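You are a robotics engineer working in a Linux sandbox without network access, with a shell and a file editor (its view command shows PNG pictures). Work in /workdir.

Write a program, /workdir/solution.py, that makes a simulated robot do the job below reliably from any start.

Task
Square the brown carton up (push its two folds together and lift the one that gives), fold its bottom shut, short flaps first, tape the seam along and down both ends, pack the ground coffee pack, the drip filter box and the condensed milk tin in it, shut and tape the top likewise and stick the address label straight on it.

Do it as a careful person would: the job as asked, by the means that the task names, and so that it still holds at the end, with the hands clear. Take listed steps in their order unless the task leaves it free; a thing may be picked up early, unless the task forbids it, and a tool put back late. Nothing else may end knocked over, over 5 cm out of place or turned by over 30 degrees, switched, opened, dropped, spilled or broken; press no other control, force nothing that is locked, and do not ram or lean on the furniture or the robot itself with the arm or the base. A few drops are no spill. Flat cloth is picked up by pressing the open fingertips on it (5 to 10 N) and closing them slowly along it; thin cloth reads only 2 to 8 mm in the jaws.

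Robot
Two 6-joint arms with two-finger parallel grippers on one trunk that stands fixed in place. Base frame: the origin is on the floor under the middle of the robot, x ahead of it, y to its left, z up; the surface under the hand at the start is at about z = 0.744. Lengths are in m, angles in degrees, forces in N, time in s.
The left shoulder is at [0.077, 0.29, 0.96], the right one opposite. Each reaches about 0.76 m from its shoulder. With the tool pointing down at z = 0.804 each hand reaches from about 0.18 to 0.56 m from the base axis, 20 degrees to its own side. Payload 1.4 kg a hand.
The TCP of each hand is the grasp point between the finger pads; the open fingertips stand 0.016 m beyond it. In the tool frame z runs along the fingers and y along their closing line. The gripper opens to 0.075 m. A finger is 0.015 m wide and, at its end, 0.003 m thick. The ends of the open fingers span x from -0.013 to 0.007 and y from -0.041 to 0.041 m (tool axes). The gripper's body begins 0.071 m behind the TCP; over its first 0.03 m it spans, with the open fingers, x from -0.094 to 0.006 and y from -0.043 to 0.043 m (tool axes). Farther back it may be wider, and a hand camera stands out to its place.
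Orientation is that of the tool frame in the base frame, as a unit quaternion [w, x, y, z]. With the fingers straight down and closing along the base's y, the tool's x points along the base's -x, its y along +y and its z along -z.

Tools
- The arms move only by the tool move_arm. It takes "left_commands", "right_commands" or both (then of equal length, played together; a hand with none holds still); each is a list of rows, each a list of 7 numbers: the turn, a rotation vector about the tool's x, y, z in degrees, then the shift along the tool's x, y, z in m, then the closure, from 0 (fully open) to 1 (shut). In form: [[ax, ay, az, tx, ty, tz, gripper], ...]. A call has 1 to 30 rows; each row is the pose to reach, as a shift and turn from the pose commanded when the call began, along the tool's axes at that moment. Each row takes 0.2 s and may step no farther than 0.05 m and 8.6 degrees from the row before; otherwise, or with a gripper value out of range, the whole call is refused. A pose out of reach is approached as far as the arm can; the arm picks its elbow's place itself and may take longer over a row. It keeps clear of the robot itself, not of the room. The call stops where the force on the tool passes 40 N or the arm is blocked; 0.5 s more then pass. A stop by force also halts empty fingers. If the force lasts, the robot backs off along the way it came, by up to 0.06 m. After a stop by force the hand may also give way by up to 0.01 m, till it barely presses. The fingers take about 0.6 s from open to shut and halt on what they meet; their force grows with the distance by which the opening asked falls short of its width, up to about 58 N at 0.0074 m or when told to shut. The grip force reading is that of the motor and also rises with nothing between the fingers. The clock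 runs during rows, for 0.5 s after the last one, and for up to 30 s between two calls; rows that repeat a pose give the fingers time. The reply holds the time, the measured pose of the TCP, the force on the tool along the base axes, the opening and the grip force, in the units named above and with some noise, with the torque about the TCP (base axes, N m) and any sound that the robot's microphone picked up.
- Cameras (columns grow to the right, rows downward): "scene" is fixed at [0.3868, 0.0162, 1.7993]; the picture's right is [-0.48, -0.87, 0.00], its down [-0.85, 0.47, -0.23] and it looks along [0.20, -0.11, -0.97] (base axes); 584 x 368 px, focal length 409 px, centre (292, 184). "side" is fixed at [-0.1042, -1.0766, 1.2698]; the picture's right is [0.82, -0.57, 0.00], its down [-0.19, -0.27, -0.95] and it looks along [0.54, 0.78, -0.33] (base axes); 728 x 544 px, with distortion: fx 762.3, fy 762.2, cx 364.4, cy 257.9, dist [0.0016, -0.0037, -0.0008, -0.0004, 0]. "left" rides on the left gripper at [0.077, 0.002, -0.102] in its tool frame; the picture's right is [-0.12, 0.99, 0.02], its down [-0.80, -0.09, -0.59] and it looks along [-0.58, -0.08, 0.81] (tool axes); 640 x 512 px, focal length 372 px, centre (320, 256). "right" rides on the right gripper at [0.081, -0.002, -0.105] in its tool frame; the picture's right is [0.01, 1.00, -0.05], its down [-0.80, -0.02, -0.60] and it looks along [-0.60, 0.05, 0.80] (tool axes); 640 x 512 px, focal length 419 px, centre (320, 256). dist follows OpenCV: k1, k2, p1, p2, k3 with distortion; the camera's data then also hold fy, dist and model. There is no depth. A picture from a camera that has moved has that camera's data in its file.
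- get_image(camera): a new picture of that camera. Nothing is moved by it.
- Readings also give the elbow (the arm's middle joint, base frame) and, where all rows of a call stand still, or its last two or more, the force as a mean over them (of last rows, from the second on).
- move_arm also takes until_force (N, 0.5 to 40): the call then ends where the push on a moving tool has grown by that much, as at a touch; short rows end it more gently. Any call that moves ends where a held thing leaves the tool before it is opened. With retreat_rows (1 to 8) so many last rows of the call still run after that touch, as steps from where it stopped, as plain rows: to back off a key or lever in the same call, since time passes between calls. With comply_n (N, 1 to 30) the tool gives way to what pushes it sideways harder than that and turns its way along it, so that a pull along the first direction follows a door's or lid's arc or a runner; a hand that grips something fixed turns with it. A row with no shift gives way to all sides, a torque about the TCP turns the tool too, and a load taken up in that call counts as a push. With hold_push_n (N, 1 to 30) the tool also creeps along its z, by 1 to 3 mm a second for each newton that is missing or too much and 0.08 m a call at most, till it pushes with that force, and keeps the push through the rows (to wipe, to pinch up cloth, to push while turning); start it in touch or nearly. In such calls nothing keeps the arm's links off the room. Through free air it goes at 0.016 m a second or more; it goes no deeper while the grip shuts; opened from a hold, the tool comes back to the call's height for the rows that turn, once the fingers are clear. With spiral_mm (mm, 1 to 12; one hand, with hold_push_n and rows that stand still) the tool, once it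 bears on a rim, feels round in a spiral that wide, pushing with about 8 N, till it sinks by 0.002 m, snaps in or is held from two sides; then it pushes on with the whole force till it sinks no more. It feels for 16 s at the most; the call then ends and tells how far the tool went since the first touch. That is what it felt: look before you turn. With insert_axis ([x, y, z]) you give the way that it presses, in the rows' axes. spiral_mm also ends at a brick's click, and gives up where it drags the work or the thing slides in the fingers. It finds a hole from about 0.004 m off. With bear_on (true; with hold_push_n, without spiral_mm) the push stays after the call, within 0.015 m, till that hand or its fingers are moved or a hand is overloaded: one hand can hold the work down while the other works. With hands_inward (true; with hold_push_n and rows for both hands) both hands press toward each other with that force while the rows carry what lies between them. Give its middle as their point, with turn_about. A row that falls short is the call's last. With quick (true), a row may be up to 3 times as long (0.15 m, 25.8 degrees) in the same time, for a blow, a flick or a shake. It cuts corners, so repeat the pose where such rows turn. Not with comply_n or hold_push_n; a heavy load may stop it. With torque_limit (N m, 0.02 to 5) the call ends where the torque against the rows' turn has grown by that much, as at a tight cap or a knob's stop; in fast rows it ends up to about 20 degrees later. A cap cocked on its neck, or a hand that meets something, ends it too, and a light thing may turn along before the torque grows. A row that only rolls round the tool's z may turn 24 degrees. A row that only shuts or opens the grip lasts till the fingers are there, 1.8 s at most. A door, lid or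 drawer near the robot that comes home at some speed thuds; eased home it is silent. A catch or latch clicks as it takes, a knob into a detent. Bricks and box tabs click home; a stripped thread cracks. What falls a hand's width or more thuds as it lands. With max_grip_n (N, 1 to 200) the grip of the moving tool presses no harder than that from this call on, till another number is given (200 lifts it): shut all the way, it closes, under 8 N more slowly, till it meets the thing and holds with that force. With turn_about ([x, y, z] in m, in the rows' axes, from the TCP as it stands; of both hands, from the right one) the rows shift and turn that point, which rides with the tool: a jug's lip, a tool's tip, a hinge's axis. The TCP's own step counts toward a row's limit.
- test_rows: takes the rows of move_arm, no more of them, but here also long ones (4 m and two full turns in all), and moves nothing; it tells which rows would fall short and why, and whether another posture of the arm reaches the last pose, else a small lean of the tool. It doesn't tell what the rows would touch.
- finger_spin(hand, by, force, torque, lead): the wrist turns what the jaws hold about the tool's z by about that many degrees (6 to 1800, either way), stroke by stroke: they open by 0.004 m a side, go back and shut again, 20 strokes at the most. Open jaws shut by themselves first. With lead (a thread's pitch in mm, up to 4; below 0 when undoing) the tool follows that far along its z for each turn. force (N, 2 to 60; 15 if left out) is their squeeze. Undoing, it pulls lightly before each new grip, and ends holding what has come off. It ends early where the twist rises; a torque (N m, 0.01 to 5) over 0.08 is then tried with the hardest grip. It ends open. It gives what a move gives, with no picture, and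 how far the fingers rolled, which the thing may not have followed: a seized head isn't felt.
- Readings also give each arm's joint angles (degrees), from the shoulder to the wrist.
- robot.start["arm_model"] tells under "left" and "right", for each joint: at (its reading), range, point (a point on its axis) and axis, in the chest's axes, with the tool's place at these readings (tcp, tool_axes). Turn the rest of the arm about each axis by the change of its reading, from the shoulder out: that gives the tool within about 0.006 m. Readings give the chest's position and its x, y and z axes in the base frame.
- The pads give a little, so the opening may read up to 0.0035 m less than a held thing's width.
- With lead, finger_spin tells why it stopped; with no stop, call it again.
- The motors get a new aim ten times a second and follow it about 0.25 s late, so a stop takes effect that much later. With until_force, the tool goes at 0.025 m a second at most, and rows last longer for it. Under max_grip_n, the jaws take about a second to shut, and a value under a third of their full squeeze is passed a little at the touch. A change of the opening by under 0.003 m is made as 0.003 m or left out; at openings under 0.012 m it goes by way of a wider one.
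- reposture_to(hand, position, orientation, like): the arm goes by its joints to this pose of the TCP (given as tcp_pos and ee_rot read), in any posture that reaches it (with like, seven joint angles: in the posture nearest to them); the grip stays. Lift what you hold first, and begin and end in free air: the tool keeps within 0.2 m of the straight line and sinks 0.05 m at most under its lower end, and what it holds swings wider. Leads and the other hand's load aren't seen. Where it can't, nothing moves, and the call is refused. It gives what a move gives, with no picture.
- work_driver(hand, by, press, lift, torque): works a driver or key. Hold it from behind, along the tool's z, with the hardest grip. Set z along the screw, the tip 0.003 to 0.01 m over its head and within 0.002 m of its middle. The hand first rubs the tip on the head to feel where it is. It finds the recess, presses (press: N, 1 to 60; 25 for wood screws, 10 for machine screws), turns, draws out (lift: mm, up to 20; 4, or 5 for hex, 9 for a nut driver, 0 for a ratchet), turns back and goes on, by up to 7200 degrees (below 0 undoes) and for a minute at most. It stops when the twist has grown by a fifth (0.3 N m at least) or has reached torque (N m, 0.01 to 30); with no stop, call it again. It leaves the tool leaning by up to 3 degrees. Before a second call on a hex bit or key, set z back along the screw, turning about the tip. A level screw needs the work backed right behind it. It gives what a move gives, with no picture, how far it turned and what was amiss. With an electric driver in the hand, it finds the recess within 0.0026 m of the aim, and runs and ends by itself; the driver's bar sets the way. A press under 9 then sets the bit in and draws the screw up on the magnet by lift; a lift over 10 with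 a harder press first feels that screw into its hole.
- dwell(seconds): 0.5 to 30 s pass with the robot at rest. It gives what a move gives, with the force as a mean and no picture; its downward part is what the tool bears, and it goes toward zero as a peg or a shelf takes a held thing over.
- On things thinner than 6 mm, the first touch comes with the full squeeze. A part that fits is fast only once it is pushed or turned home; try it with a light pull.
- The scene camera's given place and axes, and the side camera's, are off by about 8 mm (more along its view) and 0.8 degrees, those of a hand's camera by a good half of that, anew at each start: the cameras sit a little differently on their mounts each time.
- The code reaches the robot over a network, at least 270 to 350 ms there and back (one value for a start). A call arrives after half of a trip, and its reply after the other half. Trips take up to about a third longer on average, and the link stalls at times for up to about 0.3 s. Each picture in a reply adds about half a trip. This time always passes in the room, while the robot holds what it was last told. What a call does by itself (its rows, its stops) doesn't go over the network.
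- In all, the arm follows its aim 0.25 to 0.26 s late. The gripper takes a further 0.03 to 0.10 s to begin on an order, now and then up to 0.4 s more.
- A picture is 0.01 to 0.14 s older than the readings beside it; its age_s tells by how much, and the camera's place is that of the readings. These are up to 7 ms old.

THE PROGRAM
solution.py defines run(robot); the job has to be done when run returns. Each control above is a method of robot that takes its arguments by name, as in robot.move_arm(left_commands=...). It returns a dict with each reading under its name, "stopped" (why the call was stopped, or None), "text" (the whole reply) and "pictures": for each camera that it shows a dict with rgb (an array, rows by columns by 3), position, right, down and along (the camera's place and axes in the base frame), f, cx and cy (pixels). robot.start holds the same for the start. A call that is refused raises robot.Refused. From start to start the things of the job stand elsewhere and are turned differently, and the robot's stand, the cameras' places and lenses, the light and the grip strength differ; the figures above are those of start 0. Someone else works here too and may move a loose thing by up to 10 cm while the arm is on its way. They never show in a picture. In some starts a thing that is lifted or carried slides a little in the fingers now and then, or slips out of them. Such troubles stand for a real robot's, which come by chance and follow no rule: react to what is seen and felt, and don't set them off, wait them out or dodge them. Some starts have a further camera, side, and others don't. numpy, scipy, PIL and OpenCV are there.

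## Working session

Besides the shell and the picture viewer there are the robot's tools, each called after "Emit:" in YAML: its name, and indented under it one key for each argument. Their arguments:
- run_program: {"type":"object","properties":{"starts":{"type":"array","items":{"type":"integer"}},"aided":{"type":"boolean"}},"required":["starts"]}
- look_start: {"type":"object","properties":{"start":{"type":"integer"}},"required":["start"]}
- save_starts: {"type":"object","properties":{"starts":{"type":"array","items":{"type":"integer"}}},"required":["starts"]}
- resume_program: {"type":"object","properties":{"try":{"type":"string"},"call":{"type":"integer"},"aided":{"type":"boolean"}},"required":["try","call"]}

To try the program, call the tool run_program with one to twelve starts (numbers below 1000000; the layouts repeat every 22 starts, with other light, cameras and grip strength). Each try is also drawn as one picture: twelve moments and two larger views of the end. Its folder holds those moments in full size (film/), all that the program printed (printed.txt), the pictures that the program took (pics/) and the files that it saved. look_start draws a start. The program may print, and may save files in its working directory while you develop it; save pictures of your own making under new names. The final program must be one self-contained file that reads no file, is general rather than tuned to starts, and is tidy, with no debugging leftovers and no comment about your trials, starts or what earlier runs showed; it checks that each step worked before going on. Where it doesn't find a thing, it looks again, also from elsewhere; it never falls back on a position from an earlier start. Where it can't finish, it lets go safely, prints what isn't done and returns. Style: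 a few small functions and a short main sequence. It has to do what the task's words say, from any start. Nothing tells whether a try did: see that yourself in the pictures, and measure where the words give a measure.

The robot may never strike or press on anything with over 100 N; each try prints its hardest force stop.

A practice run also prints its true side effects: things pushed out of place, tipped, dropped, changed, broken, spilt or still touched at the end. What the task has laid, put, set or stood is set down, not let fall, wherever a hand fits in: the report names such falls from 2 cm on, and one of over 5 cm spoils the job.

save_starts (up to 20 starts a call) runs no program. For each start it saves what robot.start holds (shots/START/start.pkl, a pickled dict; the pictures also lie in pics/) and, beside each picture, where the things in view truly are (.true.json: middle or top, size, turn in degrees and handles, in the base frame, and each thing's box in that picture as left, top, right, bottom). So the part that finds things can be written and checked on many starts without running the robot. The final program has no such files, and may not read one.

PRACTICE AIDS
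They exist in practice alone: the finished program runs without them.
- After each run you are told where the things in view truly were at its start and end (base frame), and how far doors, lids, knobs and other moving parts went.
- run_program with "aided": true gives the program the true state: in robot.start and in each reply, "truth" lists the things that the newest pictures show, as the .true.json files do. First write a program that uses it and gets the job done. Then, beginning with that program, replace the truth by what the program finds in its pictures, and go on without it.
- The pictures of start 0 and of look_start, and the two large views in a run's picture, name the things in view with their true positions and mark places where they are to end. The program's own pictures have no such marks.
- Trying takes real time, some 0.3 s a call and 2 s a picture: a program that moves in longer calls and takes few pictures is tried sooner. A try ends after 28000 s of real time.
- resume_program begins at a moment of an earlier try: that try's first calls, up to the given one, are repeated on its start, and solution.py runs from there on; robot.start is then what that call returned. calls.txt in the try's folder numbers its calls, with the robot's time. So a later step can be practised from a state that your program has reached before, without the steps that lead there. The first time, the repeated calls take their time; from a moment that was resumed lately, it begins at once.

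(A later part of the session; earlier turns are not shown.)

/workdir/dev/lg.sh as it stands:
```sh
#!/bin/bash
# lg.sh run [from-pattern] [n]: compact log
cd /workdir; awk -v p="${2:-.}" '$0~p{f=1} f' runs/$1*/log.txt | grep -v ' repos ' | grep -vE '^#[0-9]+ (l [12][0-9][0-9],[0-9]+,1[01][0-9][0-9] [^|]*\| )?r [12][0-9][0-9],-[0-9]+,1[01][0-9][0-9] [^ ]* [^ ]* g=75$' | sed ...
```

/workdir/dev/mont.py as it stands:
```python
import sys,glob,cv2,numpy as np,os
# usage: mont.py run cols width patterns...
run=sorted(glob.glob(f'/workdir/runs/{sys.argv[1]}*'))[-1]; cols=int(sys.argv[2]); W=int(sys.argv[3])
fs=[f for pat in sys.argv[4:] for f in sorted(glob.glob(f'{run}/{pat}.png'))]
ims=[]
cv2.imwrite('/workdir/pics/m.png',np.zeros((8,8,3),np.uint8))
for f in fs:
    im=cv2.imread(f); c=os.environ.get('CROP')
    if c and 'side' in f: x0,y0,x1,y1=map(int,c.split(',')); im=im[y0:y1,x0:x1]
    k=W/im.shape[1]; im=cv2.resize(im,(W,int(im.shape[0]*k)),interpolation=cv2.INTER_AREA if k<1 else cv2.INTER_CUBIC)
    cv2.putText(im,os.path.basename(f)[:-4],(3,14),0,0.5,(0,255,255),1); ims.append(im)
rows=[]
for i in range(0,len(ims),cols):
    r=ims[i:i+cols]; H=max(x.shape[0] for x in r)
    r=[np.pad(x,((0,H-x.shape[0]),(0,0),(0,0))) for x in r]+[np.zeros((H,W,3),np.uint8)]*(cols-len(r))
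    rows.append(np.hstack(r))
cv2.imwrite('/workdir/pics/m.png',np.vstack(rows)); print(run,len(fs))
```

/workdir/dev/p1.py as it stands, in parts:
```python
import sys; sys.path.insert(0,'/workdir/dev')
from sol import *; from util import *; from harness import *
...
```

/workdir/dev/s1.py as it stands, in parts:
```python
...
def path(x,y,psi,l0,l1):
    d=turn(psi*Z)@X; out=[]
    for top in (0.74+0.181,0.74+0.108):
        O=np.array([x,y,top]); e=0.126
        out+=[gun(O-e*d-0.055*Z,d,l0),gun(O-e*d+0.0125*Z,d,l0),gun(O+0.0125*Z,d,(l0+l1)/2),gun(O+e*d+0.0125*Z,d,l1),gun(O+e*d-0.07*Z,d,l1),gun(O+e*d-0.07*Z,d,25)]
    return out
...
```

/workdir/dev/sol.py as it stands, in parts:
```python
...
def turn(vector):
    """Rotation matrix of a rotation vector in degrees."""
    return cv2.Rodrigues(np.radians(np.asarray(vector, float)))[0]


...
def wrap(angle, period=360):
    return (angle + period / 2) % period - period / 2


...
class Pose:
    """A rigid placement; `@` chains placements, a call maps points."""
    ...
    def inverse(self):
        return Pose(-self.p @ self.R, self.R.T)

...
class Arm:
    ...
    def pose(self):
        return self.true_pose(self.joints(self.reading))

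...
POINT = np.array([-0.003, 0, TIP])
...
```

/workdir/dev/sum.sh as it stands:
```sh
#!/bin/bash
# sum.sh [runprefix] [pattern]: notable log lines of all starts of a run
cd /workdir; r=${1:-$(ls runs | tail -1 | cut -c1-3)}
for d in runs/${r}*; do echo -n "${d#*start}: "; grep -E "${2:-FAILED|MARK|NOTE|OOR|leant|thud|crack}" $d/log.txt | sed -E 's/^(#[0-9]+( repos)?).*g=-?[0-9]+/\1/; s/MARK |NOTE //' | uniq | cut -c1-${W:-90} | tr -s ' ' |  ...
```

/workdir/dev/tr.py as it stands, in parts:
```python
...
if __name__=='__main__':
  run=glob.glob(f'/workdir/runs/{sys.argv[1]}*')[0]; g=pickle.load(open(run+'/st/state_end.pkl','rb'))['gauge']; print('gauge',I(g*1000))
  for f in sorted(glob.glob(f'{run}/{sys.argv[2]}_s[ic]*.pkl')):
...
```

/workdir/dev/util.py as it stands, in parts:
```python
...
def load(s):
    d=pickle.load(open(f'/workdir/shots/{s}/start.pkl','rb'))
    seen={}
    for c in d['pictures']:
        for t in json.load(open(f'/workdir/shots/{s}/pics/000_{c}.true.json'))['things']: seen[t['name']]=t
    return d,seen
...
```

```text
truly, parts that move: brown carton left bottom flap turns from 90 (shut) to 0 (open) degrees: 0 at the start, 0 to 0 on the way, 0 at the end; brown carton left wall turns from 90 (shut) to 0 (open) degrees: 2 at the start, 2 to 2 on the way, 2 at the end; brown carton front bottom flap turns from 90 (shut) to 0 (open) degrees: 0 at the start, 0 to 0 on the way, 0 at the end; brown carton left top flap turns from 90 (shut) to 0 (open) degrees: 0 at the start, 0 to 0 on the way, 0 at the end; brown carton front top flap turns from 90 (shut) to 0 (open) degrees: 0 at the start, 0 to 0 on the way, 0 at the end; brown carton back wall turns from 90 (shut) to 0 (open) degrees: 178 at the start, 178 to 178 on the way, 178 at the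 end; brown carton back bottom flap turns from 90 (shut) to 0 (open) degrees: 0 at the start, 0 to 0 on the way, 0 at the end; brown carton back top flap turns from 90 (shut) to 0 (open) degrees: 0 at the start, 0 to 0 on the way, 0 at the end
FAILED stopped in row 20 (left hand): the force on the tool passed its limit at 48 N (the readings are from after the stop); the commanded pose is now the measured one

start 24: the program ran to its end; ended at 376 s after 200 calls; force stops 0; side effects: none; picture: runs/073_start24/film.png
truly, at the start (base frame, m): brown carton middle [0.457, -0.057, 0.737], turned -83.0 degrees; ground coffee pack middle [0.344, 0.247, 0.758], turned 87.0 degrees; brown carton inside top [0.413, -0.063, 0.814], turned -83.0 degrees; drip filter box middle [0.437, 0.111, 0.772], turned -14.0 degrees; condensed milk tin middle [0.489, 0.272, 0.764], turned -115.0 degrees; address label middle [0.594, 0.145, 0.81], turned -108.0 degrees; brown carton front bottom flap middle [0.369, -0.068, 0.737], turned to 0.0 degrees (shut 90.0, open 0.0); brown carton left bottom flap middle [0.369, -0.033, 0.744], turned to 0.0 degrees (shut 90.0, open 0.0); brown carton back bottom flap middle [0.388, -0.217, 0.746], turned to 0.0 degrees (shut 90.0, open 0.0); brown carton left wall middle [0.453, -0.022, 0.744], turned to 2.0 degrees (shut 90.0, open 0.0); brown carton right bottom flap middle [0.397, -0.252, 0.74], turned to -0.0 degrees (shut 90.0, open 0.0); brown carton back wall middle [0.476, -0.206, 0.746], turned to 178.0 degrees (shut 90.0, open 0.0); brown carton right wall middle [0.481, -0.241, 0.74], turned to 2.0 degrees (shut 90.0, open 0.0); brown carton left top flap middle [0.537, -0.012, 0.744], turned to 0.0 degrees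 (shut 90.0, open 0.0); brown carton front top flap middle [0.545, -0.046, 0.737], turned to 0.0 degrees (shut 90.0, open 0.0); brown carton back top flap middle [0.565, -0.195, 0.746], turned to 0.0 degrees (shut 90.0, open 0.0)
truly, at the end (base frame, m): brown carton middle [0.362, -0.007, 0.737], turned -101.0 degrees; ground coffee pack middle [0.344, 0.247, 0.758], turned 87.0 degrees; brown carton inside top [0.318, 0.002, 0.814], turned -101.0 degrees; drip filter box middle [0.451, 0.162, 0.772], turned -19.0 degrees; condensed milk tin middle [0.489, 0.272, 0.764], turned -115.0 degrees; address label middle [0.594, 0.145, 0.81], turned -108.0 degrees; brown carton back bottom flap middle [0.266, -0.034, 0.884], turned to -0.6 degrees (shut 90.0, open 0.0); brown carton left bottom flap middle [0.296, 0.098, 0.811], turned to -1.1 degrees (shut 90.0, open 0.0); brown carton back wall middle [0.353, -0.051, 0.884], turned to 107.4 degrees (shut 90.0, open 0.0); brown carton left wall middle [0.379, 0.081, 0.811], turned to 72.6 degrees (shut 90.0, open 0.0); brown carton front bottom flap middle [0.274, 0.01, 0.737], turned to 0.5 degrees (shut 90.0, open 0.0); brown carton right bottom flap middle [0.253, -0.123, 0.81], turned to -0.6 degrees (shut 90.0, open 0.0); brown carton back top flap middle [0.44, -0.068, 0.884], turned to 0.4 degrees (shut 90.0, open 0.0); brown carton right wall middle [0.336, -0.139, 0.81], turned to 72.6 degrees (shut 90.0, open 0.0); brown carton left top flap middle [0.462, 0.065, 0.811], turned to 0.0 degrees (shut 90.0, open 0.0); brown carton front top flap middle [0.449, -0.024, 0.738], turned to 0.7 degrees (shut 90.0, open 0.0)
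truly, parts that move: brown carton front bottom flap turns from 90 (shut) to 0 (open) degrees: 0 at the start, 0 to 2.6 on the way, 0.5 at the end; brown carton left bottom flap turns from 90 (shut) to 0 (open) degrees: 0 at the start, -1.1 to 1.4 on the way, -1.1 at the end; brown carton back bottom flap turns from 90 (shut) to 0 (open) degrees: 0 at the start, -0.6 to 8.2 on the way, -0.6 at the end; brown carton left wall turns from 90 (shut) to 0 (open) degrees: 2 at the start, 2 to 135 on the way, 72.6 at the end; brown carton right bottom flap turns from 90 (shut) to 0 (open) degrees: -0 at the start, -0.6 to -0 on the way, -0.6 at the end; brown carton back wall turns from 90 (shut) to 0 (open) degrees: 178 at the start, 45 to 178 on the way, 107.4 at the end; brown carton right wall turns from 90 (shut) to 0 (open) degrees: 2 at the start, 2 to 135 on the way, 72.6 at the end; brown carton left top flap turns from 90 (shut) to 0 (open) degrees: 0 at the start, 0 to 0 on the way, 0 at the end
FAILED stopped in row 3 (left hand): the arm was blocked; the commanded pose is now the measured one

start 29: the program ran to its end; ended at 1233 s after 592 calls; force stops 0; side effects: none; picture: runs/073_start29/film.png
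truly, at the start (base frame, m): brown carton middle [0.494, -0.155, 0.748], turned -97.0 degrees; ground coffee pack middle [0.479, 0.101, 0.767], turned 92.0 degrees; brown carton inside top [0.45, -0.149, 0.824], turned -97.0 degrees; drip filter box middle [0.531, 0.204, 0.779], turned 179.0 degrees; condensed milk tin middle [0.62, 0.028, 0.777], turned -51.0 degrees; address label middle [0.677, 0.175, 0.821], turned -96.0 degrees; brown carton front bottom flap middle [0.406, -0.143, 0.748], turned to 0.0 degrees (shut 90.0, open 0.0); brown carton left bottom flap middle [0.414, -0.109, 0.754], turned to 0.0 degrees (shut 90.0, open 0.0); brown carton back bottom flap middle [0.387, -0.292, 0.757], turned to 0.0 degrees (shut 90.0, open 0.0); brown carton left wall middle [0.499, -0.12, 0.754], turned to 2.0 degrees (shut 90.0, open 0.0); brown carton right bottom flap middle [0.386, -0.327, 0.75], turned to -0.0 degrees (shut 90.0, open 0.0); brown carton back wall middle [0.475, -0.303, 0.757], turned to 178.0 degrees (shut 90.0, open 0.0); brown carton right wall middle [0.47, -0.338, 0.75], turned to 2.0 degrees (shut 90.0, open 0.0); brown carton left top flap middle [0.583, -0.131, 0.754], turned to 0.0 degrees (shut 90.0, open 0.0); brown carton front top flap middle [0.582, -0.166, 0.748], turned to 0.0 degrees (shut 90.0, open 0.0); brown carton back top flap middle [0.563, -0.315, 0.757], turned to 0.0 degrees (shut 90.0, open 0.0)
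truly, at the end (base frame, m): brown carton middle [0.515, -0.213, 0.798], turned -54.0 degrees; address label middle [0.477, -0.236, 0.851], turned -145.0 degrees; brown carton back top flap middle [0.422, -0.281, 0.849], turned to 90.2 degrees (shut 90.0, open 0.0); brown carton back wall middle [0.391, -0.303, 0.798], turned to 90.5 degrees (shut 90.0, open 0.0); brown carton left top flap middle [0.41, -0.198, 0.845], turned to 89.9 degrees (shut 90.0, open 0.0); brown carton right top flap middle [0.496, -0.318, 0.845], turned to 89.9 degrees (shut 90.0, open 0.0); brown carton front top flap middle [0.484, -0.235, 0.849], turned to 90.2 degrees (shut 90.0, open 0.0); brown carton left wall middle [0.388, -0.167, 0.798], turned to 89.5 degrees (shut 90.0, open 0.0); brown carton back bottom flap middle [0.422, -0.281, 0.748], turned to 90.0 degrees (shut 90.0, open 0.0); brown carton right wall middle [0.518, -0.349, 0.798], turned to 89.5 degrees (shut 90.0, open 0.0)
truly, parts that move: brown carton front bottom flap turns from 90 (shut) to 0 (open) degrees: 0 at the start, -0.2 to 90.3 on the way, 90 at the end; brown carton left bottom flap turns from 90 (shut) to 0 (open) degrees: 0 at the start, 0 to 102.5 on the way, 89.7 at the end; brown carton back bottom flap turns from 90 (shut) to 0 (open) degrees: 0 at the start, -12.2 to 90.3 on the way, 90 at the end; brown carton left wall turns from 90 (shut) to 0 (open) degrees: 2 at the start, 2 to 135 on the way, 89.5 at the end; brown carton right bottom flap turns from 90 (shut) to 0 (open) degrees: -0 at the start, -0 to 100 on the way, 89.7 at the end; brown carton back wall turns from 90 (shut) to 0 (open) degrees: 178 at the start, 45 to 178 on the way, 90.5 at the end; brown carton right wall turns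 from 90 (shut) to 0 (open) degrees: 2 at the start, 2 to 135 on the way, 89.5 at the end; brown carton left top flap turns from 90 (shut) to 0 (open) degrees: 0 at the start, 0 to 97.8 on the way, 89.9 at the end

start 31: the program ran to its end; ended at 1318 s after 618 calls; force stops 0; side effects: none; picture: runs/073_start31/film.png
truly, at the start (base frame, m): brown carton middle [0.434, -0.158, 0.737], turned -31.0 degrees; ground coffee pack middle [0.395, 0.114, 0.755], turned 49.0 degrees; brown carton inside top [0.411, -0.196, 0.814], turned -31.0 degrees; drip filter box middle [0.522, 0.237, 0.768], turned -166.0 degrees; condensed milk tin middle [0.648, 0.287, 0.766], turned 24.0 degrees; address label middle [0.629, 0.093, 0.811], turned -80.0 degrees; brown carton left bottom flap middle [0.361, -0.213, 0.744], turned to 0.0 degrees (shut 90.0, open 0.0); brown carton left wall middle [0.404, -0.14, 0.744], turned to 2.0 degrees (shut 90.0, open 0.0); brown carton front bottom flap middle [0.389, -0.234, 0.737], turned to 0.0 degrees (shut 90.0, open 0.0); brown carton left top flap middle [0.447, -0.067, 0.744], turned to 0.0 degrees (shut 90.0, open 0.0); brown carton front top flap middle [0.479, -0.081, 0.737], turned to 0.0 degrees (shut 90.0, open 0.0); brown carton back bottom flap middle [0.518, -0.311, 0.747], turned to 0.0 degrees (shut 90.0, open 0.0); brown carton back wall middle [0.563, -0.234, 0.747], turned to 178.0 degrees (shut 90.0, open 0.0); brown carton back top flap middle [0.608, -0.158, 0.747], turned to 0.0 degrees (shut 90.0, open 0.0); brown carton right bottom flap middle [0.55, -0.325, 0.74], turned to -0.0 degrees (shut 90.0, open 0.0); label feeder middle [0.654, 0.098, 0.773], turned -80.0 degrees
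truly, at the end (base frame, m): brown carton middle [0.494, -0.102, 0.788], turned -87.0 degrees; address label middle [0.455, -0.101, 0.841], turned -177.0 degrees; brown carton right top flap middle [0.421, -0.18, 0.835], turned to 89.7 degrees (shut 90.0, open 0.0); brown carton left top flap middle [0.414, -0.033, 0.835], turned to 89.7 degrees (shut 90.0, open 0.0); brown carton right wall middle [0.424, -0.218, 0.788], turned to 89.5 degrees (shut 90.0, open 0.0); brown carton back top flap middle [0.379, -0.109, 0.839], turned to 90.0 degrees (shut 90.0, open 0.0); brown carton left wall middle [0.411, 0.005, 0.788], turned to 89.5 degrees (shut 90.0, open 0.0); brown carton back wall middle [0.341, -0.111, 0.788], turned to 90.5 degrees (shut 90.0, open 0.0); red tape gun middle [0.473, -0.443, 0.765], turned -52.0 degrees; brown carton front top flap middle [0.456, -0.104, 0.839], turned to 89.5 degrees (shut 90.0, open 0.0)
truly, parts that move: brown carton left bottom flap turns from 90 (shut) to 0 (open) degrees: 0 at the start, 0 to 96.1 on the way, 89.7 at the end; brown carton left wall turns from 90 (shut) to 0 (open) degrees: 2 at the start, 2 to 135 on the way, 89.5 at the end; brown carton front bottom flap turns from 90 (shut) to 0 (open) degrees: 0 at the start, -0.8 to 90.3 on the way, 90 at the end; brown carton left top flap turns from 90 (shut) to 0 (open) degrees: 0 at the start, 0 to 92 on the way, 89.7 at the end; brown carton front top flap turns from 90 (shut) to 0 (open) degrees: 0 at the start, -12.7 to 89.5 on the way, 89.5 at the end; brown carton back bottom flap turns from 90 (shut) to 0 (open) degrees: 0 at the start, -12.4 to 90.3 on the way, 90 at the end; brown carton back wall turns from 90 (shut) to 0 (open) degrees: 178 at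 the start, 45 to 178 on the way, 90.5 at the end; brown carton back top flap turns from 90 (shut) to 0 (open) degrees: 0 at the start, -7.6 to 90.3 on the way, 90 at the end

start 32: the program ran to its end; ended at 593 s after 298 calls; force stops 0; side effects: none; picture: runs/073_start32/film.png
truly, at the start (base frame, m): brown carton middle [0.413, 0.036, 0.738], turned -72.0 degrees; ground coffee pack middle [0.295, 0.343, 0.756], turned 103.0 degrees; brown carton inside top [0.371, 0.023, 0.814], turned -72.0 degrees; drip filter box middle [0.357, 0.188, 0.767], turned 4.0 degrees; condensed milk tin middle [0.413, 0.403, 0.763], turned 115.0 degrees; address label middle [0.564, 0.277, 0.811], turned -87.0 degrees; brown carton left bottom flap middle [0.322, 0.044, 0.744], turned to 0.0 degrees (shut 90.0, open 0.0); brown carton front bottom flap middle [0.328, 0.009, 0.738], turned to 0.0 degrees (shut 90.0, open 0.0); brown carton left wall middle [0.402, 0.07, 0.744], turned to 2.0 degrees (shut 90.0, open 0.0); brown carton back bottom flap middle [0.374, -0.134, 0.747], turned to 0.0 degrees (shut 90.0, open 0.0); brown carton right bottom flap middle [0.388, -0.166, 0.74], turned to -0.0 degrees (shut 90.0, open 0.0); brown carton back wall middle [0.459, -0.107, 0.747], turned to 178.0 degrees (shut 90.0, open 0.0); brown carton left top flap middle [0.483, 0.095, 0.744], turned to 0.0 degrees (shut 90.0, open 0.0); brown carton front top flap middle [0.498, 0.063, 0.738], turned to 0.0 degrees (shut 90.0, open 0.0); brown carton right wall middle [0.469, -0.14, 0.74], turned to 2.0 degrees (shut 90.0, open 0.0); brown carton back top flap middle [0.543, -0.08, 0.747], turned to 0.0 degrees (shut 90.0, open 0.0)
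truly, at the end (base frame, m): brown carton middle [0.346, -0.211, 0.862], turned -55.0 degrees; ground coffee pack middle [0.295, 0.343, 0.756], turned 103.0 degrees; brown carton inside top [0.409, -0.167, 0.907], turned -55.0 degrees; drip filter box middle [0.357, 0.188, 0.767], turned 4.0 degrees; condensed milk tin middle [0.413, 0.403, 0.763], turned 115.0 degrees; address label middle [0.564, 0.277, 0.811], turned -87.0 degrees; brown carton right bottom flap middle [0.453, -0.228, 0.909], turned to 90.0 degrees (shut 90.0, open 0.0); brown carton right wall middle [0.474, -0.26, 0.862], turned to 88.9 degrees (shut 90.0, open 0.0); brown carton front bottom flap middle [0.377, -0.189, 0.913], turned to 90.3 degrees (shut 90.0, open 0.0); brown carton back bottom flap middle [0.442, -0.147, 0.913], turned to 90.3 degrees (shut 90.0, open 0.0); brown carton right top flap middle [0.474, -0.26, 0.777], turned to 0.0 degrees (shut 90.0, open 0.0); brown carton back wall middle [0.474, -0.125, 0.862], turned to 91.1 degrees (shut 90.0, open 0.0); brown carton left bottom flap middle [0.367, -0.108, 0.909], turned to 90.0 degrees (shut 90.0, open 0.0); brown carton front top flap middle [0.346, -0.211, 0.774], turned to 0.1 degrees (shut 90.0, open 0.0); red tape gun middle [0.607, -0.441, 0.765], turned 48.0 degrees; brown carton left wall middle [0.346, -0.076, 0.862], turned to 88.9 degrees (shut 90.0, open 0.0)
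truly, parts that move: brown carton left bottom flap turns from 90 (shut) to 0 (open) degrees: 0 at the start, 0 to 101.7 on the way, 90 at the end; brown carton front bottom flap turns from 90 (shut) to 0 (open) degrees: 0 at the start, -1.8 to 90.3 on the way, 90.3 at the end; brown carton left wall turns from 90 (shut) to 0 (open) degrees: 2 at the start, 2 to 135 on the way, 88.9 at the end; brown carton back bottom flap turns from 90 (shut) to 0 (open) degrees: 0 at the start, -11.4 to 90.3 on the way, 90.3 at the end; brown carton right bottom flap turns from 90 (shut) to 0 (open) degrees: -0 at the start, -0 to 90 on the way, 90 at the end; brown carton back wall turns from 90 (shut) to 0 (open) degrees: 178 at the start, 45 to 178 on the way, 91.1 at the end; brown carton left top flap turns from 90 (shut) to 0 (open) degrees: 0 at the start, 0 to 0 on the way, -0 at the end; brown carton front top flap turns from 90 (shut) to 0 (open) degrees: 0 at the start, -1.2 to 4.2 on the way, 0.1 at the end
FAILED the tape has gaps
```

```bash
cd /workdir; W=64 dev/sum.sh 073 'FAILED|MARK (room|tube|inv|bot|lying|upr|tin|top|home|cleared|drip|shut)|STOPPED|NOTE (pre|rai)|thud|crack' | sed 's/STOPPED //g; s/stopped in row//g'| cut -c1-620; grep -h 'NOTE tape' runs/073*/log.txt | tr -d . | tr -s ' '
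```

```text
0: cleared 95;room 119;tube 146; raising 0.495;inverted 161;shut_bottom 215; press [-41. 18. -6.];bottom 261;lying 277; raising 0.79;upright 292;drip 374;tin 414;shut_top 467; press [-37. 16. -6.];top 514;home 558;
11: cleared 117;room 141;tube 169; raising 0.279;inverted 184;shut_bottom 237; press [-37. 8. -4.];bottom 282;lying 350; raising 0.847; stand_up the fingers missed the flap; raising 1; stand_up the fingers missed the flap; raising 1; stand_up the fingers missed the flap; raising -1.451; stand_up the fingers missed the flap; raising -2.843; stand_up  6 (left hand): the force on th; stand_up  2 (left hand): the force on th; stand_up  2 (left hand): the force on th;FAILED  2 (left hand): the force on the tool passe;
12:  clear_away  15 (left hand): the force on; clear_away  3 (left hand): the force on ; clear_away  12 (left hand): the held thi;cleared 192;room 206;tube 250; raising -0.328;inverted 265;shut_bottom 316; press [-41. 2. -5.];bottom 361;lying 377; raising 1;upright 392; pack the grip missed; pack  16 (left hand): the held thing lef;drip 519;FAILED the condensed milk tin cannot be brought within reach;
13:  clear_away  10 (left hand): the force on; clear_away  10 (left hand): the force on; clear_away  15 (left hand): the force on; clear_away  20 (left hand): the force on; clear_away  10 (left hand): the force on; clear_away  15 (left hand): the force on; clear_away  20 (left hand): the force on;FAILED  20 (left hand): the force on the tool pass;
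24: cleared 95;room 108;tube 153; raising 0.158; stand_up the fingers missed the flap; raising -1.512; stand_up a pose was out of reach; raising -1.507; stand_up the carton has been moved; raising -3.262; stand_up the carton has been moved; stand_up  4 (left hand): the arm was blo; raising -3.262; stand_up the carton has been moved; stand_up  3 (left hand): the arm was blo;FAILED  3 (left hand): the arm was blocked; the co;
29: cleared 98;room 113;tube 158; raising 0.381;inverted 173;shut_bottom 225; press [-38. 4. -5.];bottom 274;lying 291; raising 1;upright 306;drip 391;tin 431;shut_top 486; press [-51. -1. -5.];top 532;home 592;
3: cleared 96;room 110; square_up  19 (left hand): the force on ; square_up  19 (left hand): the force on ; square_up a pose was out of reach;FAILED a pose was out of reach;
31: cleared 115;room 139;tube 184; raising 0.436;inverted 199;shut_bottom 252; press [-41. 2. -5.];bottom 297;lying 314; raising 0.906;upright 329;drip 409;tin 452;shut_top 504; press [-41. 9. -5.];top 549;home 618;
32:  bring_gun the gun has been moved;cleared 111;room 125;tube 153; raising 0.369;inverted 168;shut_bottom 228; press [-72. -32. -5.]; shut_and_tape the hand does not hold both long flaps;shut_bottom 240; press [-40. -25. -2.]; shut_and_tape the hand does not hold both long flaps;shut_bottom 252; press [-36. -4. -2.]; shut_and_tape the tape has gaps;FAILED the tape has gaps;
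5: cleared 113;room 127;tube 172; raising 0.401;inverted 187;shut_bottom 241; press [-41. 7. -6.];bottom 292;lying 308; raising 1;upright 323; pack the drip filter box has been moved;drip 417;tin 462;shut_top 516; press [-38. 8. -6.];top 567;home 630;
 NOTE tape [44 43 40 40 38 36 36 36 35 34 33 58 57 36 37]
 NOTE tape [49 48 46 44 45 44 44 42 43 42 41 59 57 44 43]
 NOTE tape [45 43 45 40 40 40 38 38 36 35 36 61 60 40 38]
 NOTE tape [31 31 39 37 37 37 36 36 35 34 32 62 61 42 42]
 NOTE tape [52 53 43 41 39 41 37 36 36 33 33 66 63 39 39]
 NOTE tape [57 54 49 46 44 48 46 44 42 41 41 64 65 53 47]
 NOTE tape [56 55 57 54 53 52 50 48 48 47 46 69 68 54 50]
 NOTE tape [56 55 65 63 62 61 60 60 59 57 57 69 66 57 57]
 NOTE tape [52 49 50 49 46 46 46 46 25 -0 25 67 66 45 45]
 NOTE tape [30 27 39 38 38 36 35 35 35 33 31 62 60 46 44]
 NOTE tape [47 44 47 46 44 43 43 42 42 41 40 63 60 51 52]
```

```bash
cd /workdir; W=200 dev/lg.sh 073_start3/ 'MARK room' 14 2>/dev/null || true; sed -i 's#runs/$1\*/log.txt#$(ls -d runs/$1 runs/$1* 2>/dev/null | head -1)/log.txt#' dev/lg.sh;  W=230 dev/lg.sh 073_start3 'MARK room' 16; sed -i "s#run=sorted(glob.glob(f'/workdir/runs/{sys.argv\[1\]}\*'))\[-1\]#run=sorted(glob.glob(f'/workdir/runs/{sys.argv[1]}*'))[0]#" dev/mont.py; sed -i "s#run=glob.glob(f'/workdir/runs/{sys.argv\[1\]}\*')\[0\]#run=sorted(glob.glob(f'/workdir/runs/{sys.argv[1]}*'))[0]#" dev/tr.py; ls runs/073_start3/film
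```

```text
MARK room 110
  SEEN carton 401,-145 -162 2 q=0.45 err 68,70,0/-47 [442,-126,751 yaw -115 tilt 0] lw=2
  SEEN carton 443,-128 -114 0 q=0.97 err 0,2,-57/1 [442,-126,751 yaw -115 tilt 0] lw=2
#119 l 414,30,756 d=17,-12,40/6 F=0,0,2 g=0 | r 318,-383,814 d=-4,3,28/2 F=0,1,-2 g=0 stopped in row 19 (left hand): the force on the tool passed its limit at 54 N (the readings are from after the stop)
  NOTE STOPPED square_up stopped in row 19 (left hand): the force on the tool passed its limit at 54 N (the readings are from after the stop)
#120 r 311,-404,975 d=1,-1,1/1 F=0,0,-1 g=75
#121 l 461,32,862 d=23,-11,-9/7 F=3,-2,-3 g=75
#122 r 305,-425,1138 d=2,-3,4/1 F=-1,1,-3 g=75
#123 l 483,48,1041 d=28,-14,3/8 F=0,-2,-3 g=75
  SEEN carton 403,-151 -163 2 q=0.46 err 66,70,1/-49 [439,-134,751 yaw -114 tilt 0] lw=2
  SEEN carton 441,-136 -113 0 q=0.96 err 1,3,-57/1 [439,-134,751 yaw -114 tilt 0] lw=2
#132 l 422,15,742 d=16,-14,21/7 F=1,-1,-1 g=0 | r 318,-392,793 d=-8,5,7/2 F=1,0,-2 g=0 stopped in row 19 (left hand): the force on the tool passed its limit at 131 N (the readings are from after the stop)
  NOTE STOPPED square_up stopped in row 19 (left hand): the force on the tool passed its limit at 131 N (the readings are from after the stop)
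#133 r 317,-414,954 d=5,-2,1/1 F=0,-1,-1 g=75
#134 l 434,31,822 d=5,-6,-32/1 F=0,0,-3 g=75 left OOR: row 8 (row 8: joint 4 at its end (1 is at the shoulder); short by 0.011 m and 1.0 degrees)
#135 r 307,-432,1115 d=2,0,2/1 F=1,2,-2 g=75
00_0s.png
01_24s.png
02_41s.png
03_66s.png
04_97s.png
05_108s.png
06_120s.png
07_142s.png
08_168s.png
09_192s.png
10_218s.png
11_257s.png
```

```bash
cd /workdir; W=150 dev/lg.sh 073_start24 'MARK room' 52 | cut -c1-140 | grep -v '^#1\(2[0-9]\) ' ; python3 dev/mont.py 073_start24 4 400 '1[34]*_q_*' '15[4-9]_p_*' '16[0-2]_p_*'
```

```text
MARK room 108
  SEEN carton 353,-161 -77 2 q=0.40 err 35,70,-2/37 [444,-123,737 yaw -114 tilt 0] lw=2
  SEEN carton 441,-120 -113 0 q=0.96 err -1,3,-57/1 [444,-123,737 yaw -114 tilt 0] lw=2
#117 l 433,28,745 d=6,-4,10/2 F=8,3,17 g=0 | r 330,-380,781 d=2,2,-1/1 F=-1,0,2 g=0
  CLOSE -2,-1 0 q=0.97
   q [452,-101,737 yaw -111 tilt 0] lw=2
  NOTE span 0.374
  SEEN carton 384,-108 -112 2 q=0.42 err 36,70,-2/-1 [446,-95,737 yaw -111 tilt 0] rw=2
#131 l 193,182,1072 d=2,-1,1/1 F=-2,0,-2 g=74 | r 191,-235,1073 d=-1,0,0/0 F=-1,0,1 g=74
  SEEN carton 443,-92 -110 0 q=0.96 err -1,3,-57/1 [446,-95,737 yaw -111 tilt 0] rw=2
#135 l 474,37,771 d=7,-2,8/2 F=-3,2,0 g=0 | r 337,-356,783 d=-5,3,1/1 F=0,0,1 g=0
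  CLOSE -2,-1 0 q=0.98
#138 l 479,36,744 d=-9,-6,12/4 F=-4,3,13 g=0 | r 340,-359,751 d=0,4,3/2 F=-2,0,9 g=0
#139 r 352,-331,758 d=-1,-4,-2/1 F=0,-5,0 g=0
#140 l 475,30,745 d=12,20,8/4 F=3,16,16 g=0 | r 355,-327,759 d=-9,-42,-22/14 F=-6,-26,6 g=0
   q [451,-83,738 yaw -111 tilt 1] lw=2
#142 l 478,35,744 d=1,1,15/1 F=-2,6,16 g=0 | r 365,-299,849 d=-3,-13,-5/5 F=-1,-5,0 g=0
  NOTE span 0.355
#143 l 478,36,744 d=-4,-8,17/4 F=0,1,15 g=0 | r 399,-207,904 d=1,-4,1/1 F=-4,-3,1 g=0
#144 r 403,-198,903 d=4,4,7/2 F=-2,-2,11 g=0
#145 l 512,98,918 d=20,-6,-1/5 F=-2,0,0 g=0
#146 l 227,294,1104 d=0,-1,0/1 F=-1,-1,1 g=0
#147 r 441,-81,853 d=-1,3,15/2 F=-5,-12,24 g=0
#148 r 403,-191,944 d=0,0,0/0 F=0,0,-3 g=0
#149 r 407,-191,1063 d=5,0,-1/2 F=-4,0,-2 g=0
  SEEN carton 408,-45 -110 0 q=0.95 err 0,-2,-6/1 [455,-63,737 yaw -111 tilt 0] lbf=1 lw=85
MARK tube 153
  SEEN carton 410,-42 -110 0 q=0.94 err -3,-2,-7/1 [455,-63,737 yaw -111 tilt 0] lbf=1 lw=85
  NOTE raising 0.158
#158 l 356,61,894 d=-4,-1,-4/1 F=0,0,3 g=75
  CLOSE -5,0 0 q=0.92
#160 l 374,2,891 d=1,-2,3/1 F=-3,2,4 g=33
  NOTE STOPPED stand_up the fingers missed the flap
#161 l 365,47,1020 d=1,0,5/2 F=0,0,-2 g=74
  SEEN carton 357,-24 -101 2 q=0.95 err 1,0,-7/0 [406,-34,737 yaw -101 tilt 0] lbf=1 lw=75
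  NOTE raising -1.512
#166 l 287,45,919 d=3,-7,71/10 F=1,0,2 g=74 left OOR: row 18 (row 18: joint 3 at its end (1 is at the shoulder); short by 0.026 m and 4.0 de
  NOTE STOPPED stand_up a pose was out of reach
#167 l 268,79,1022 d=1,-4,-27/5 F=1,0,2 g=74 the left forearm leant on something, up to 18 N stopped in row 9 (left hand): the arm was block
#168 l 186,191,1073 d=1,1,4/3 F=0,0,-3 g=74 | r 175,-189,1076 d=0,0,1/0 F=1,0,2 g=75 the left forearm leant on something, up to 10 N
  SEEN carton 358,-25 -100 2 q=0.95 err 1,1,-7/1 [406,-35,737 yaw -101 tilt 0] lbf=1 lw=75
  NOTE raising -1.507
#172 l 289,42,917 d=5,-10,68/12 F=-1,-1,2 g=74
  CLOSE -13,-23 1 q=0.95
  NOTE STOPPED stand_up the carton has been moved
/workdir/runs/073_start24 5
```

View /workdir/pics/m.png

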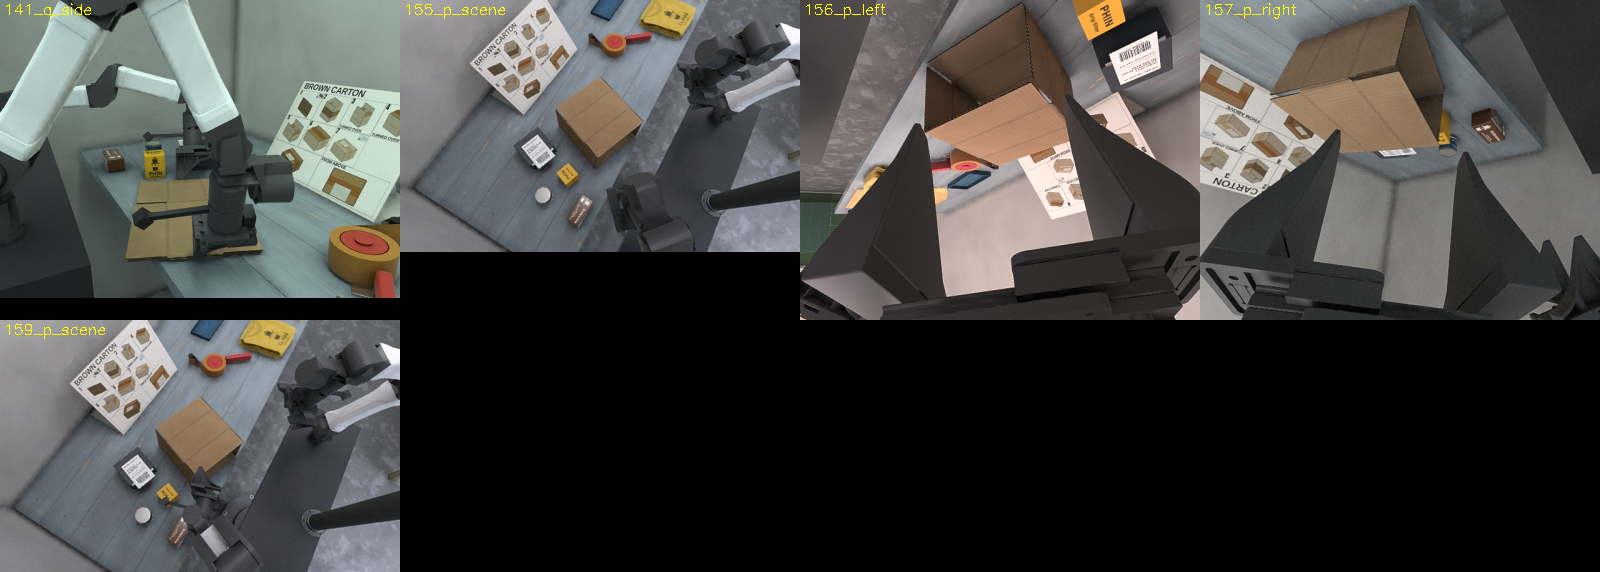

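```bash
cd /workdir; sed -n '159,160p' runs/073_start24/calls.txt | cut -c1-200; n=$(grep -A4 'NOTE raising' runs/073_start29/log.txt | grep -m1 'g=[23]$' | cut -d' ' -f1 | tr -d '#'); sed -n "$((n-1)),${n}p" runs/073_start29/calls.txt | cut -c1-200; echo; W=130 dev/lg.sh 073_start11 'MARK bottom' 60 | grep -vE '^#.*g=7[45]$' | cut -c1-125 | head -42
```

```text
159 295.0 s get_image
160 299.2 s move_arm
165 302.8 s get_image
166 307.5 s move_arm

MARK bottom 282
  SEEN carton 435,-217 -51 0 q=0.92 err 4,-2,1/-1 [366,-283,859 yaw -50 tilt 90] lw=88
#287 l 299,-113,864 d=-3,5,-5/2 F=0,-1,2 g=0 | r 488,-375,871 d=0,-2,1/0 F=-6,3,-1 g=0
  CLOSE -3,-2 2 q=0.94
#289 l 324,-142,873 d=-12,16,-22/7 F=-9,10,0 g=0 | r 465,-343,868 d=18,-14,-6/6 F=8,-10,2 g=0
#290 l 382,-27,876 d=2,19,-17/6 F=3,4,-1 g=0 | r 394,-276,874 d=4,-15,-10/5 F=3,-10,-2 g=0
   t [339,-171,859 yaw -85 tilt 90] lw=88
#292 l 486,-61,916 d=18,-17,38/10 F=-2,1,9 g=0 | r 475,-223,915 d=-3,32,43/15 F=-7,0,23 g=0
   u [389,-174,857 yaw -85 tilt 91] btf=19 lw=88
#294 l 429,27,962 d=2,-1,1/1 F=0,0,-2 g=0 | r 444,-331,962 d=1,-1,0/1 F=0,0,-2 g=0
  SEEN carton 467,-167 -85 -2 q=0.93 err 3,0,1/0 [384,-189,859 yaw -85 tilt 90] lw=88
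#299 l 399,-11,863 d=-4,2,-6/2 F=0,0,2 g=0 | r 426,-328,872 d=-4,2,3/1 F=0,0,1 g=0
  CLOSE -1,-2 1 q=0.95
#302 l 403,-48,873 d=1,18,-15/5 F=-4,14,0 g=0 | r 426,-296,869 d=5,-17,-8/5 F=-1,-10,0 g=0
#303 l 379,-28,876 d=-1,18,-17/6 F=4,4,-1 g=0 | r 394,-278,874 d=4,-16,-10/5 F=4,-10,-1 g=0
   t [377,-170,859 yaw -85 tilt 90] lw=88
#305 l 483,-64,916 d=15,-20,38/10 F=-3,0,10 g=0 | r 493,-227,916 d=14,28,42/14 F=0,0,21 g=0
   u [409,-167,857 yaw -86 tilt 91] btf=19 lw=88
#307 l 430,27,963 d=3,-2,2/1 F=0,1,-2 g=0 | r 444,-330,962 d=2,-1,0/0 F=0,1,-2 g=0
  SEEN carton 479,-158 -87 -2 q=0.94 err 4,0,1/-1 [396,-178,859 yaw -86 tilt 90] lw=88
#312 l 418,0,867 d=-1,2,-2/1 F=0,0,2 g=0 | r 438,-320,869 d=-2,0,-1/0 F=-1,0,2 g=0
  CLOSE -1,-3 1 q=0.95
#315 l 419,-37,874 d=2,18,-13/5 F=-4,12,1 g=0 | r 436,-286,868 d=5,-17,-9/5 F=3,-11,1 g=0
#316 l 381,-44,891 d=1,2,-1/1 F=3,-2,-1 g=0 | r 392,-263,882 d=2,-2,-2/1 F=3,-2,-1 g=0
   t [404,-186,859 yaw -79 tilt 90] lw=88
#318 l 501,-43,913 d=33,1,35/11 F=-2,15,15 g=0 | r 492,-227,917 d=14,28,44/15 F=-1,0,22 g=0
   u [426,-188,858 yaw -81 tilt 91] ftf=-9 lw=88
#320 l 430,29,962 d=3,0,0/1 F=0,0,-2 g=0 | r 443,-331,961 d=1,-1,-2/1 F=1,0,-1 g=0
  SEEN carton 493,-185 -88 -2 q=0.93 err 3,-2,1/0 [409,-203,859 yaw -88 tilt 90] lw=88
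#325 l 432,-25,865 d=-4,3,-4/2 F=0,0,2 g=0 | r 445,-346,868 d=-4,0,-1/0 F=-1,-1,0 g=0
  CLOSE -2,-2 1 q=0.94
#328 l 435,-64,873 d=4,18,-14/6 F=0,12,2 g=0 | r 447,-312,866 d=4,-18,-11/5 F=2,-12,0 g=0
#329 l 380,-26,873 d=0,19,-20/6 F=4,5,-1 g=0 | r 394,-276,873 d=4,-15,-10/5 F=3,-8,-1 g=0
   t [356,-170,859 yaw -85 tilt 90] lw=88
#331 l 470,-71,916 d=1,-26,38/11 F=-7,0,12 g=0 | r 480,-225,916 d=1,30,43/15 F=-6,0,22 g=0
   u [393,-172,858 yaw -85 tilt 91] btf=19 lw=88
#333 l 429,27,963 d=2,-1,2/1 F=0,0,-2 g=0 | r 442,-330,960 d=0,-1,-3/0 F=0,0,-1 g=0
  SEEN carton 481,-151 -89 -2 q=0.94 err 5,0,1/0 [398,-166,859 yaw -89 tilt 90] ltf=1 lw=88
#338 l 422,10,864 d=-4,3,-4/2 F=1,0,2 g=0 | r 431,-310,870 d=-4,1,1/1 F=0,0,1 g=0
  CLOSE -1,-3 1 q=0.95
#341 l 425,-28,873 d=4,19,-13/6 F=-4,12,0 g=0 | r 432,-277,867 d=2,-16,-10/5 F=3,-12,0 g=0
#342 l 381,-27,874 d=1,19,-19/6 F=3,5,-2 g=0 | r 396,-276,875 d=6,-15,-9/5 F=3,-9,-2 g=0
```

```bash
cd /workdir; cat > /tmp/a.py <<'E'
import sys; sys.path.insert(0,'/workdir/dev')
from p1 import *
last=None
for f in sorted(glob.glob('/workdir/runs/07[0-3]*/*_[tu]_s*.pkl')):
    d=pickle.load(open(f,'rb')); c=pickle.loads(d['cell']); T=d['T']; run=f.split('/')[3]; g=pickle.load(open(f'/workdir/runs/{run}/st/state_end.pkl','rb'))['gauge']
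    t=T['brown carton']; yaw=wrap(t['yaw']+70,180)-70; tilt=t['tilt']-90
    W=Pose(t['centre']+g,turn(yaw*Z)@turn(-tilt*X))
    if run!=last: print('\n'+run[2:].replace('start',''),end=' '); last=run
    print(f.split('_')[-2],f'{tilt}',*[I(W.inverse()(a.pose(POINT))*1000) for a in c.arms],end=' | ')
E
python3 /tmp/a.py | cut -c1-330; python3 dev/mont.py 073_start11 4 400 '29[0-3]_[tu]_*' '3[14][0-9]_u_*'
```

```text
0_42 t 0 -110,69,4 115,60,4 | u 79 -113,63,5 110,63,6 | 
2_0 t 0 -112,55,5 114,50,4 | u 90 -64,-5,-2 114,23,13 | 
2_1 t 0 -113,65,5 113,64,3 | u 78 -116,63,-4 108,62,-6 | 
2_4 t 0 -110,75,5 116,62,4 | u 76 -114,68,-4 110,68,-6 | 
2_8 t 0 -113,61,6 113,57,4 | u 80 -115,59,4 109,58,4 | 
3_0 t 0 -111,44,6 114,31,7 | u 90 -80,-4,35 73,-7,29 | 
3_11 t 0 -109,54,7 114,42,5 | u 1 -71,104,55 59,78,55 | t 0 -110,13,7 113,4,5 | u 1 -64,79,55 69,76,55 | t 0 -112,0,24 77,-30,14 | u 1 -99,93,50 51,55,55 | t 0 -110,35,5 113,25,4 | u 1 -61,81,54 63,78,54 | t 0 -110,33,5 113,24,5 | u 90 -73,-6,9 78,-6,-6 | 
3_12 t 0 -110,54,3 116,43,6 | u 85 -112,51,-1 112,45,3 | 
3_29 t -1 -109,56,6 116,49,9 | u 84 -111,52,5 112,46,7 | 
3_31 t 0 -112,54,5 113,39,7 | u 86 -113,48,6 112,43,4 | 
3_5 t 0 -111,53,5 113,48,4 | u 90 -74,-5,32 78,-6,15 | 
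/workdir/runs/073_start11 4
```

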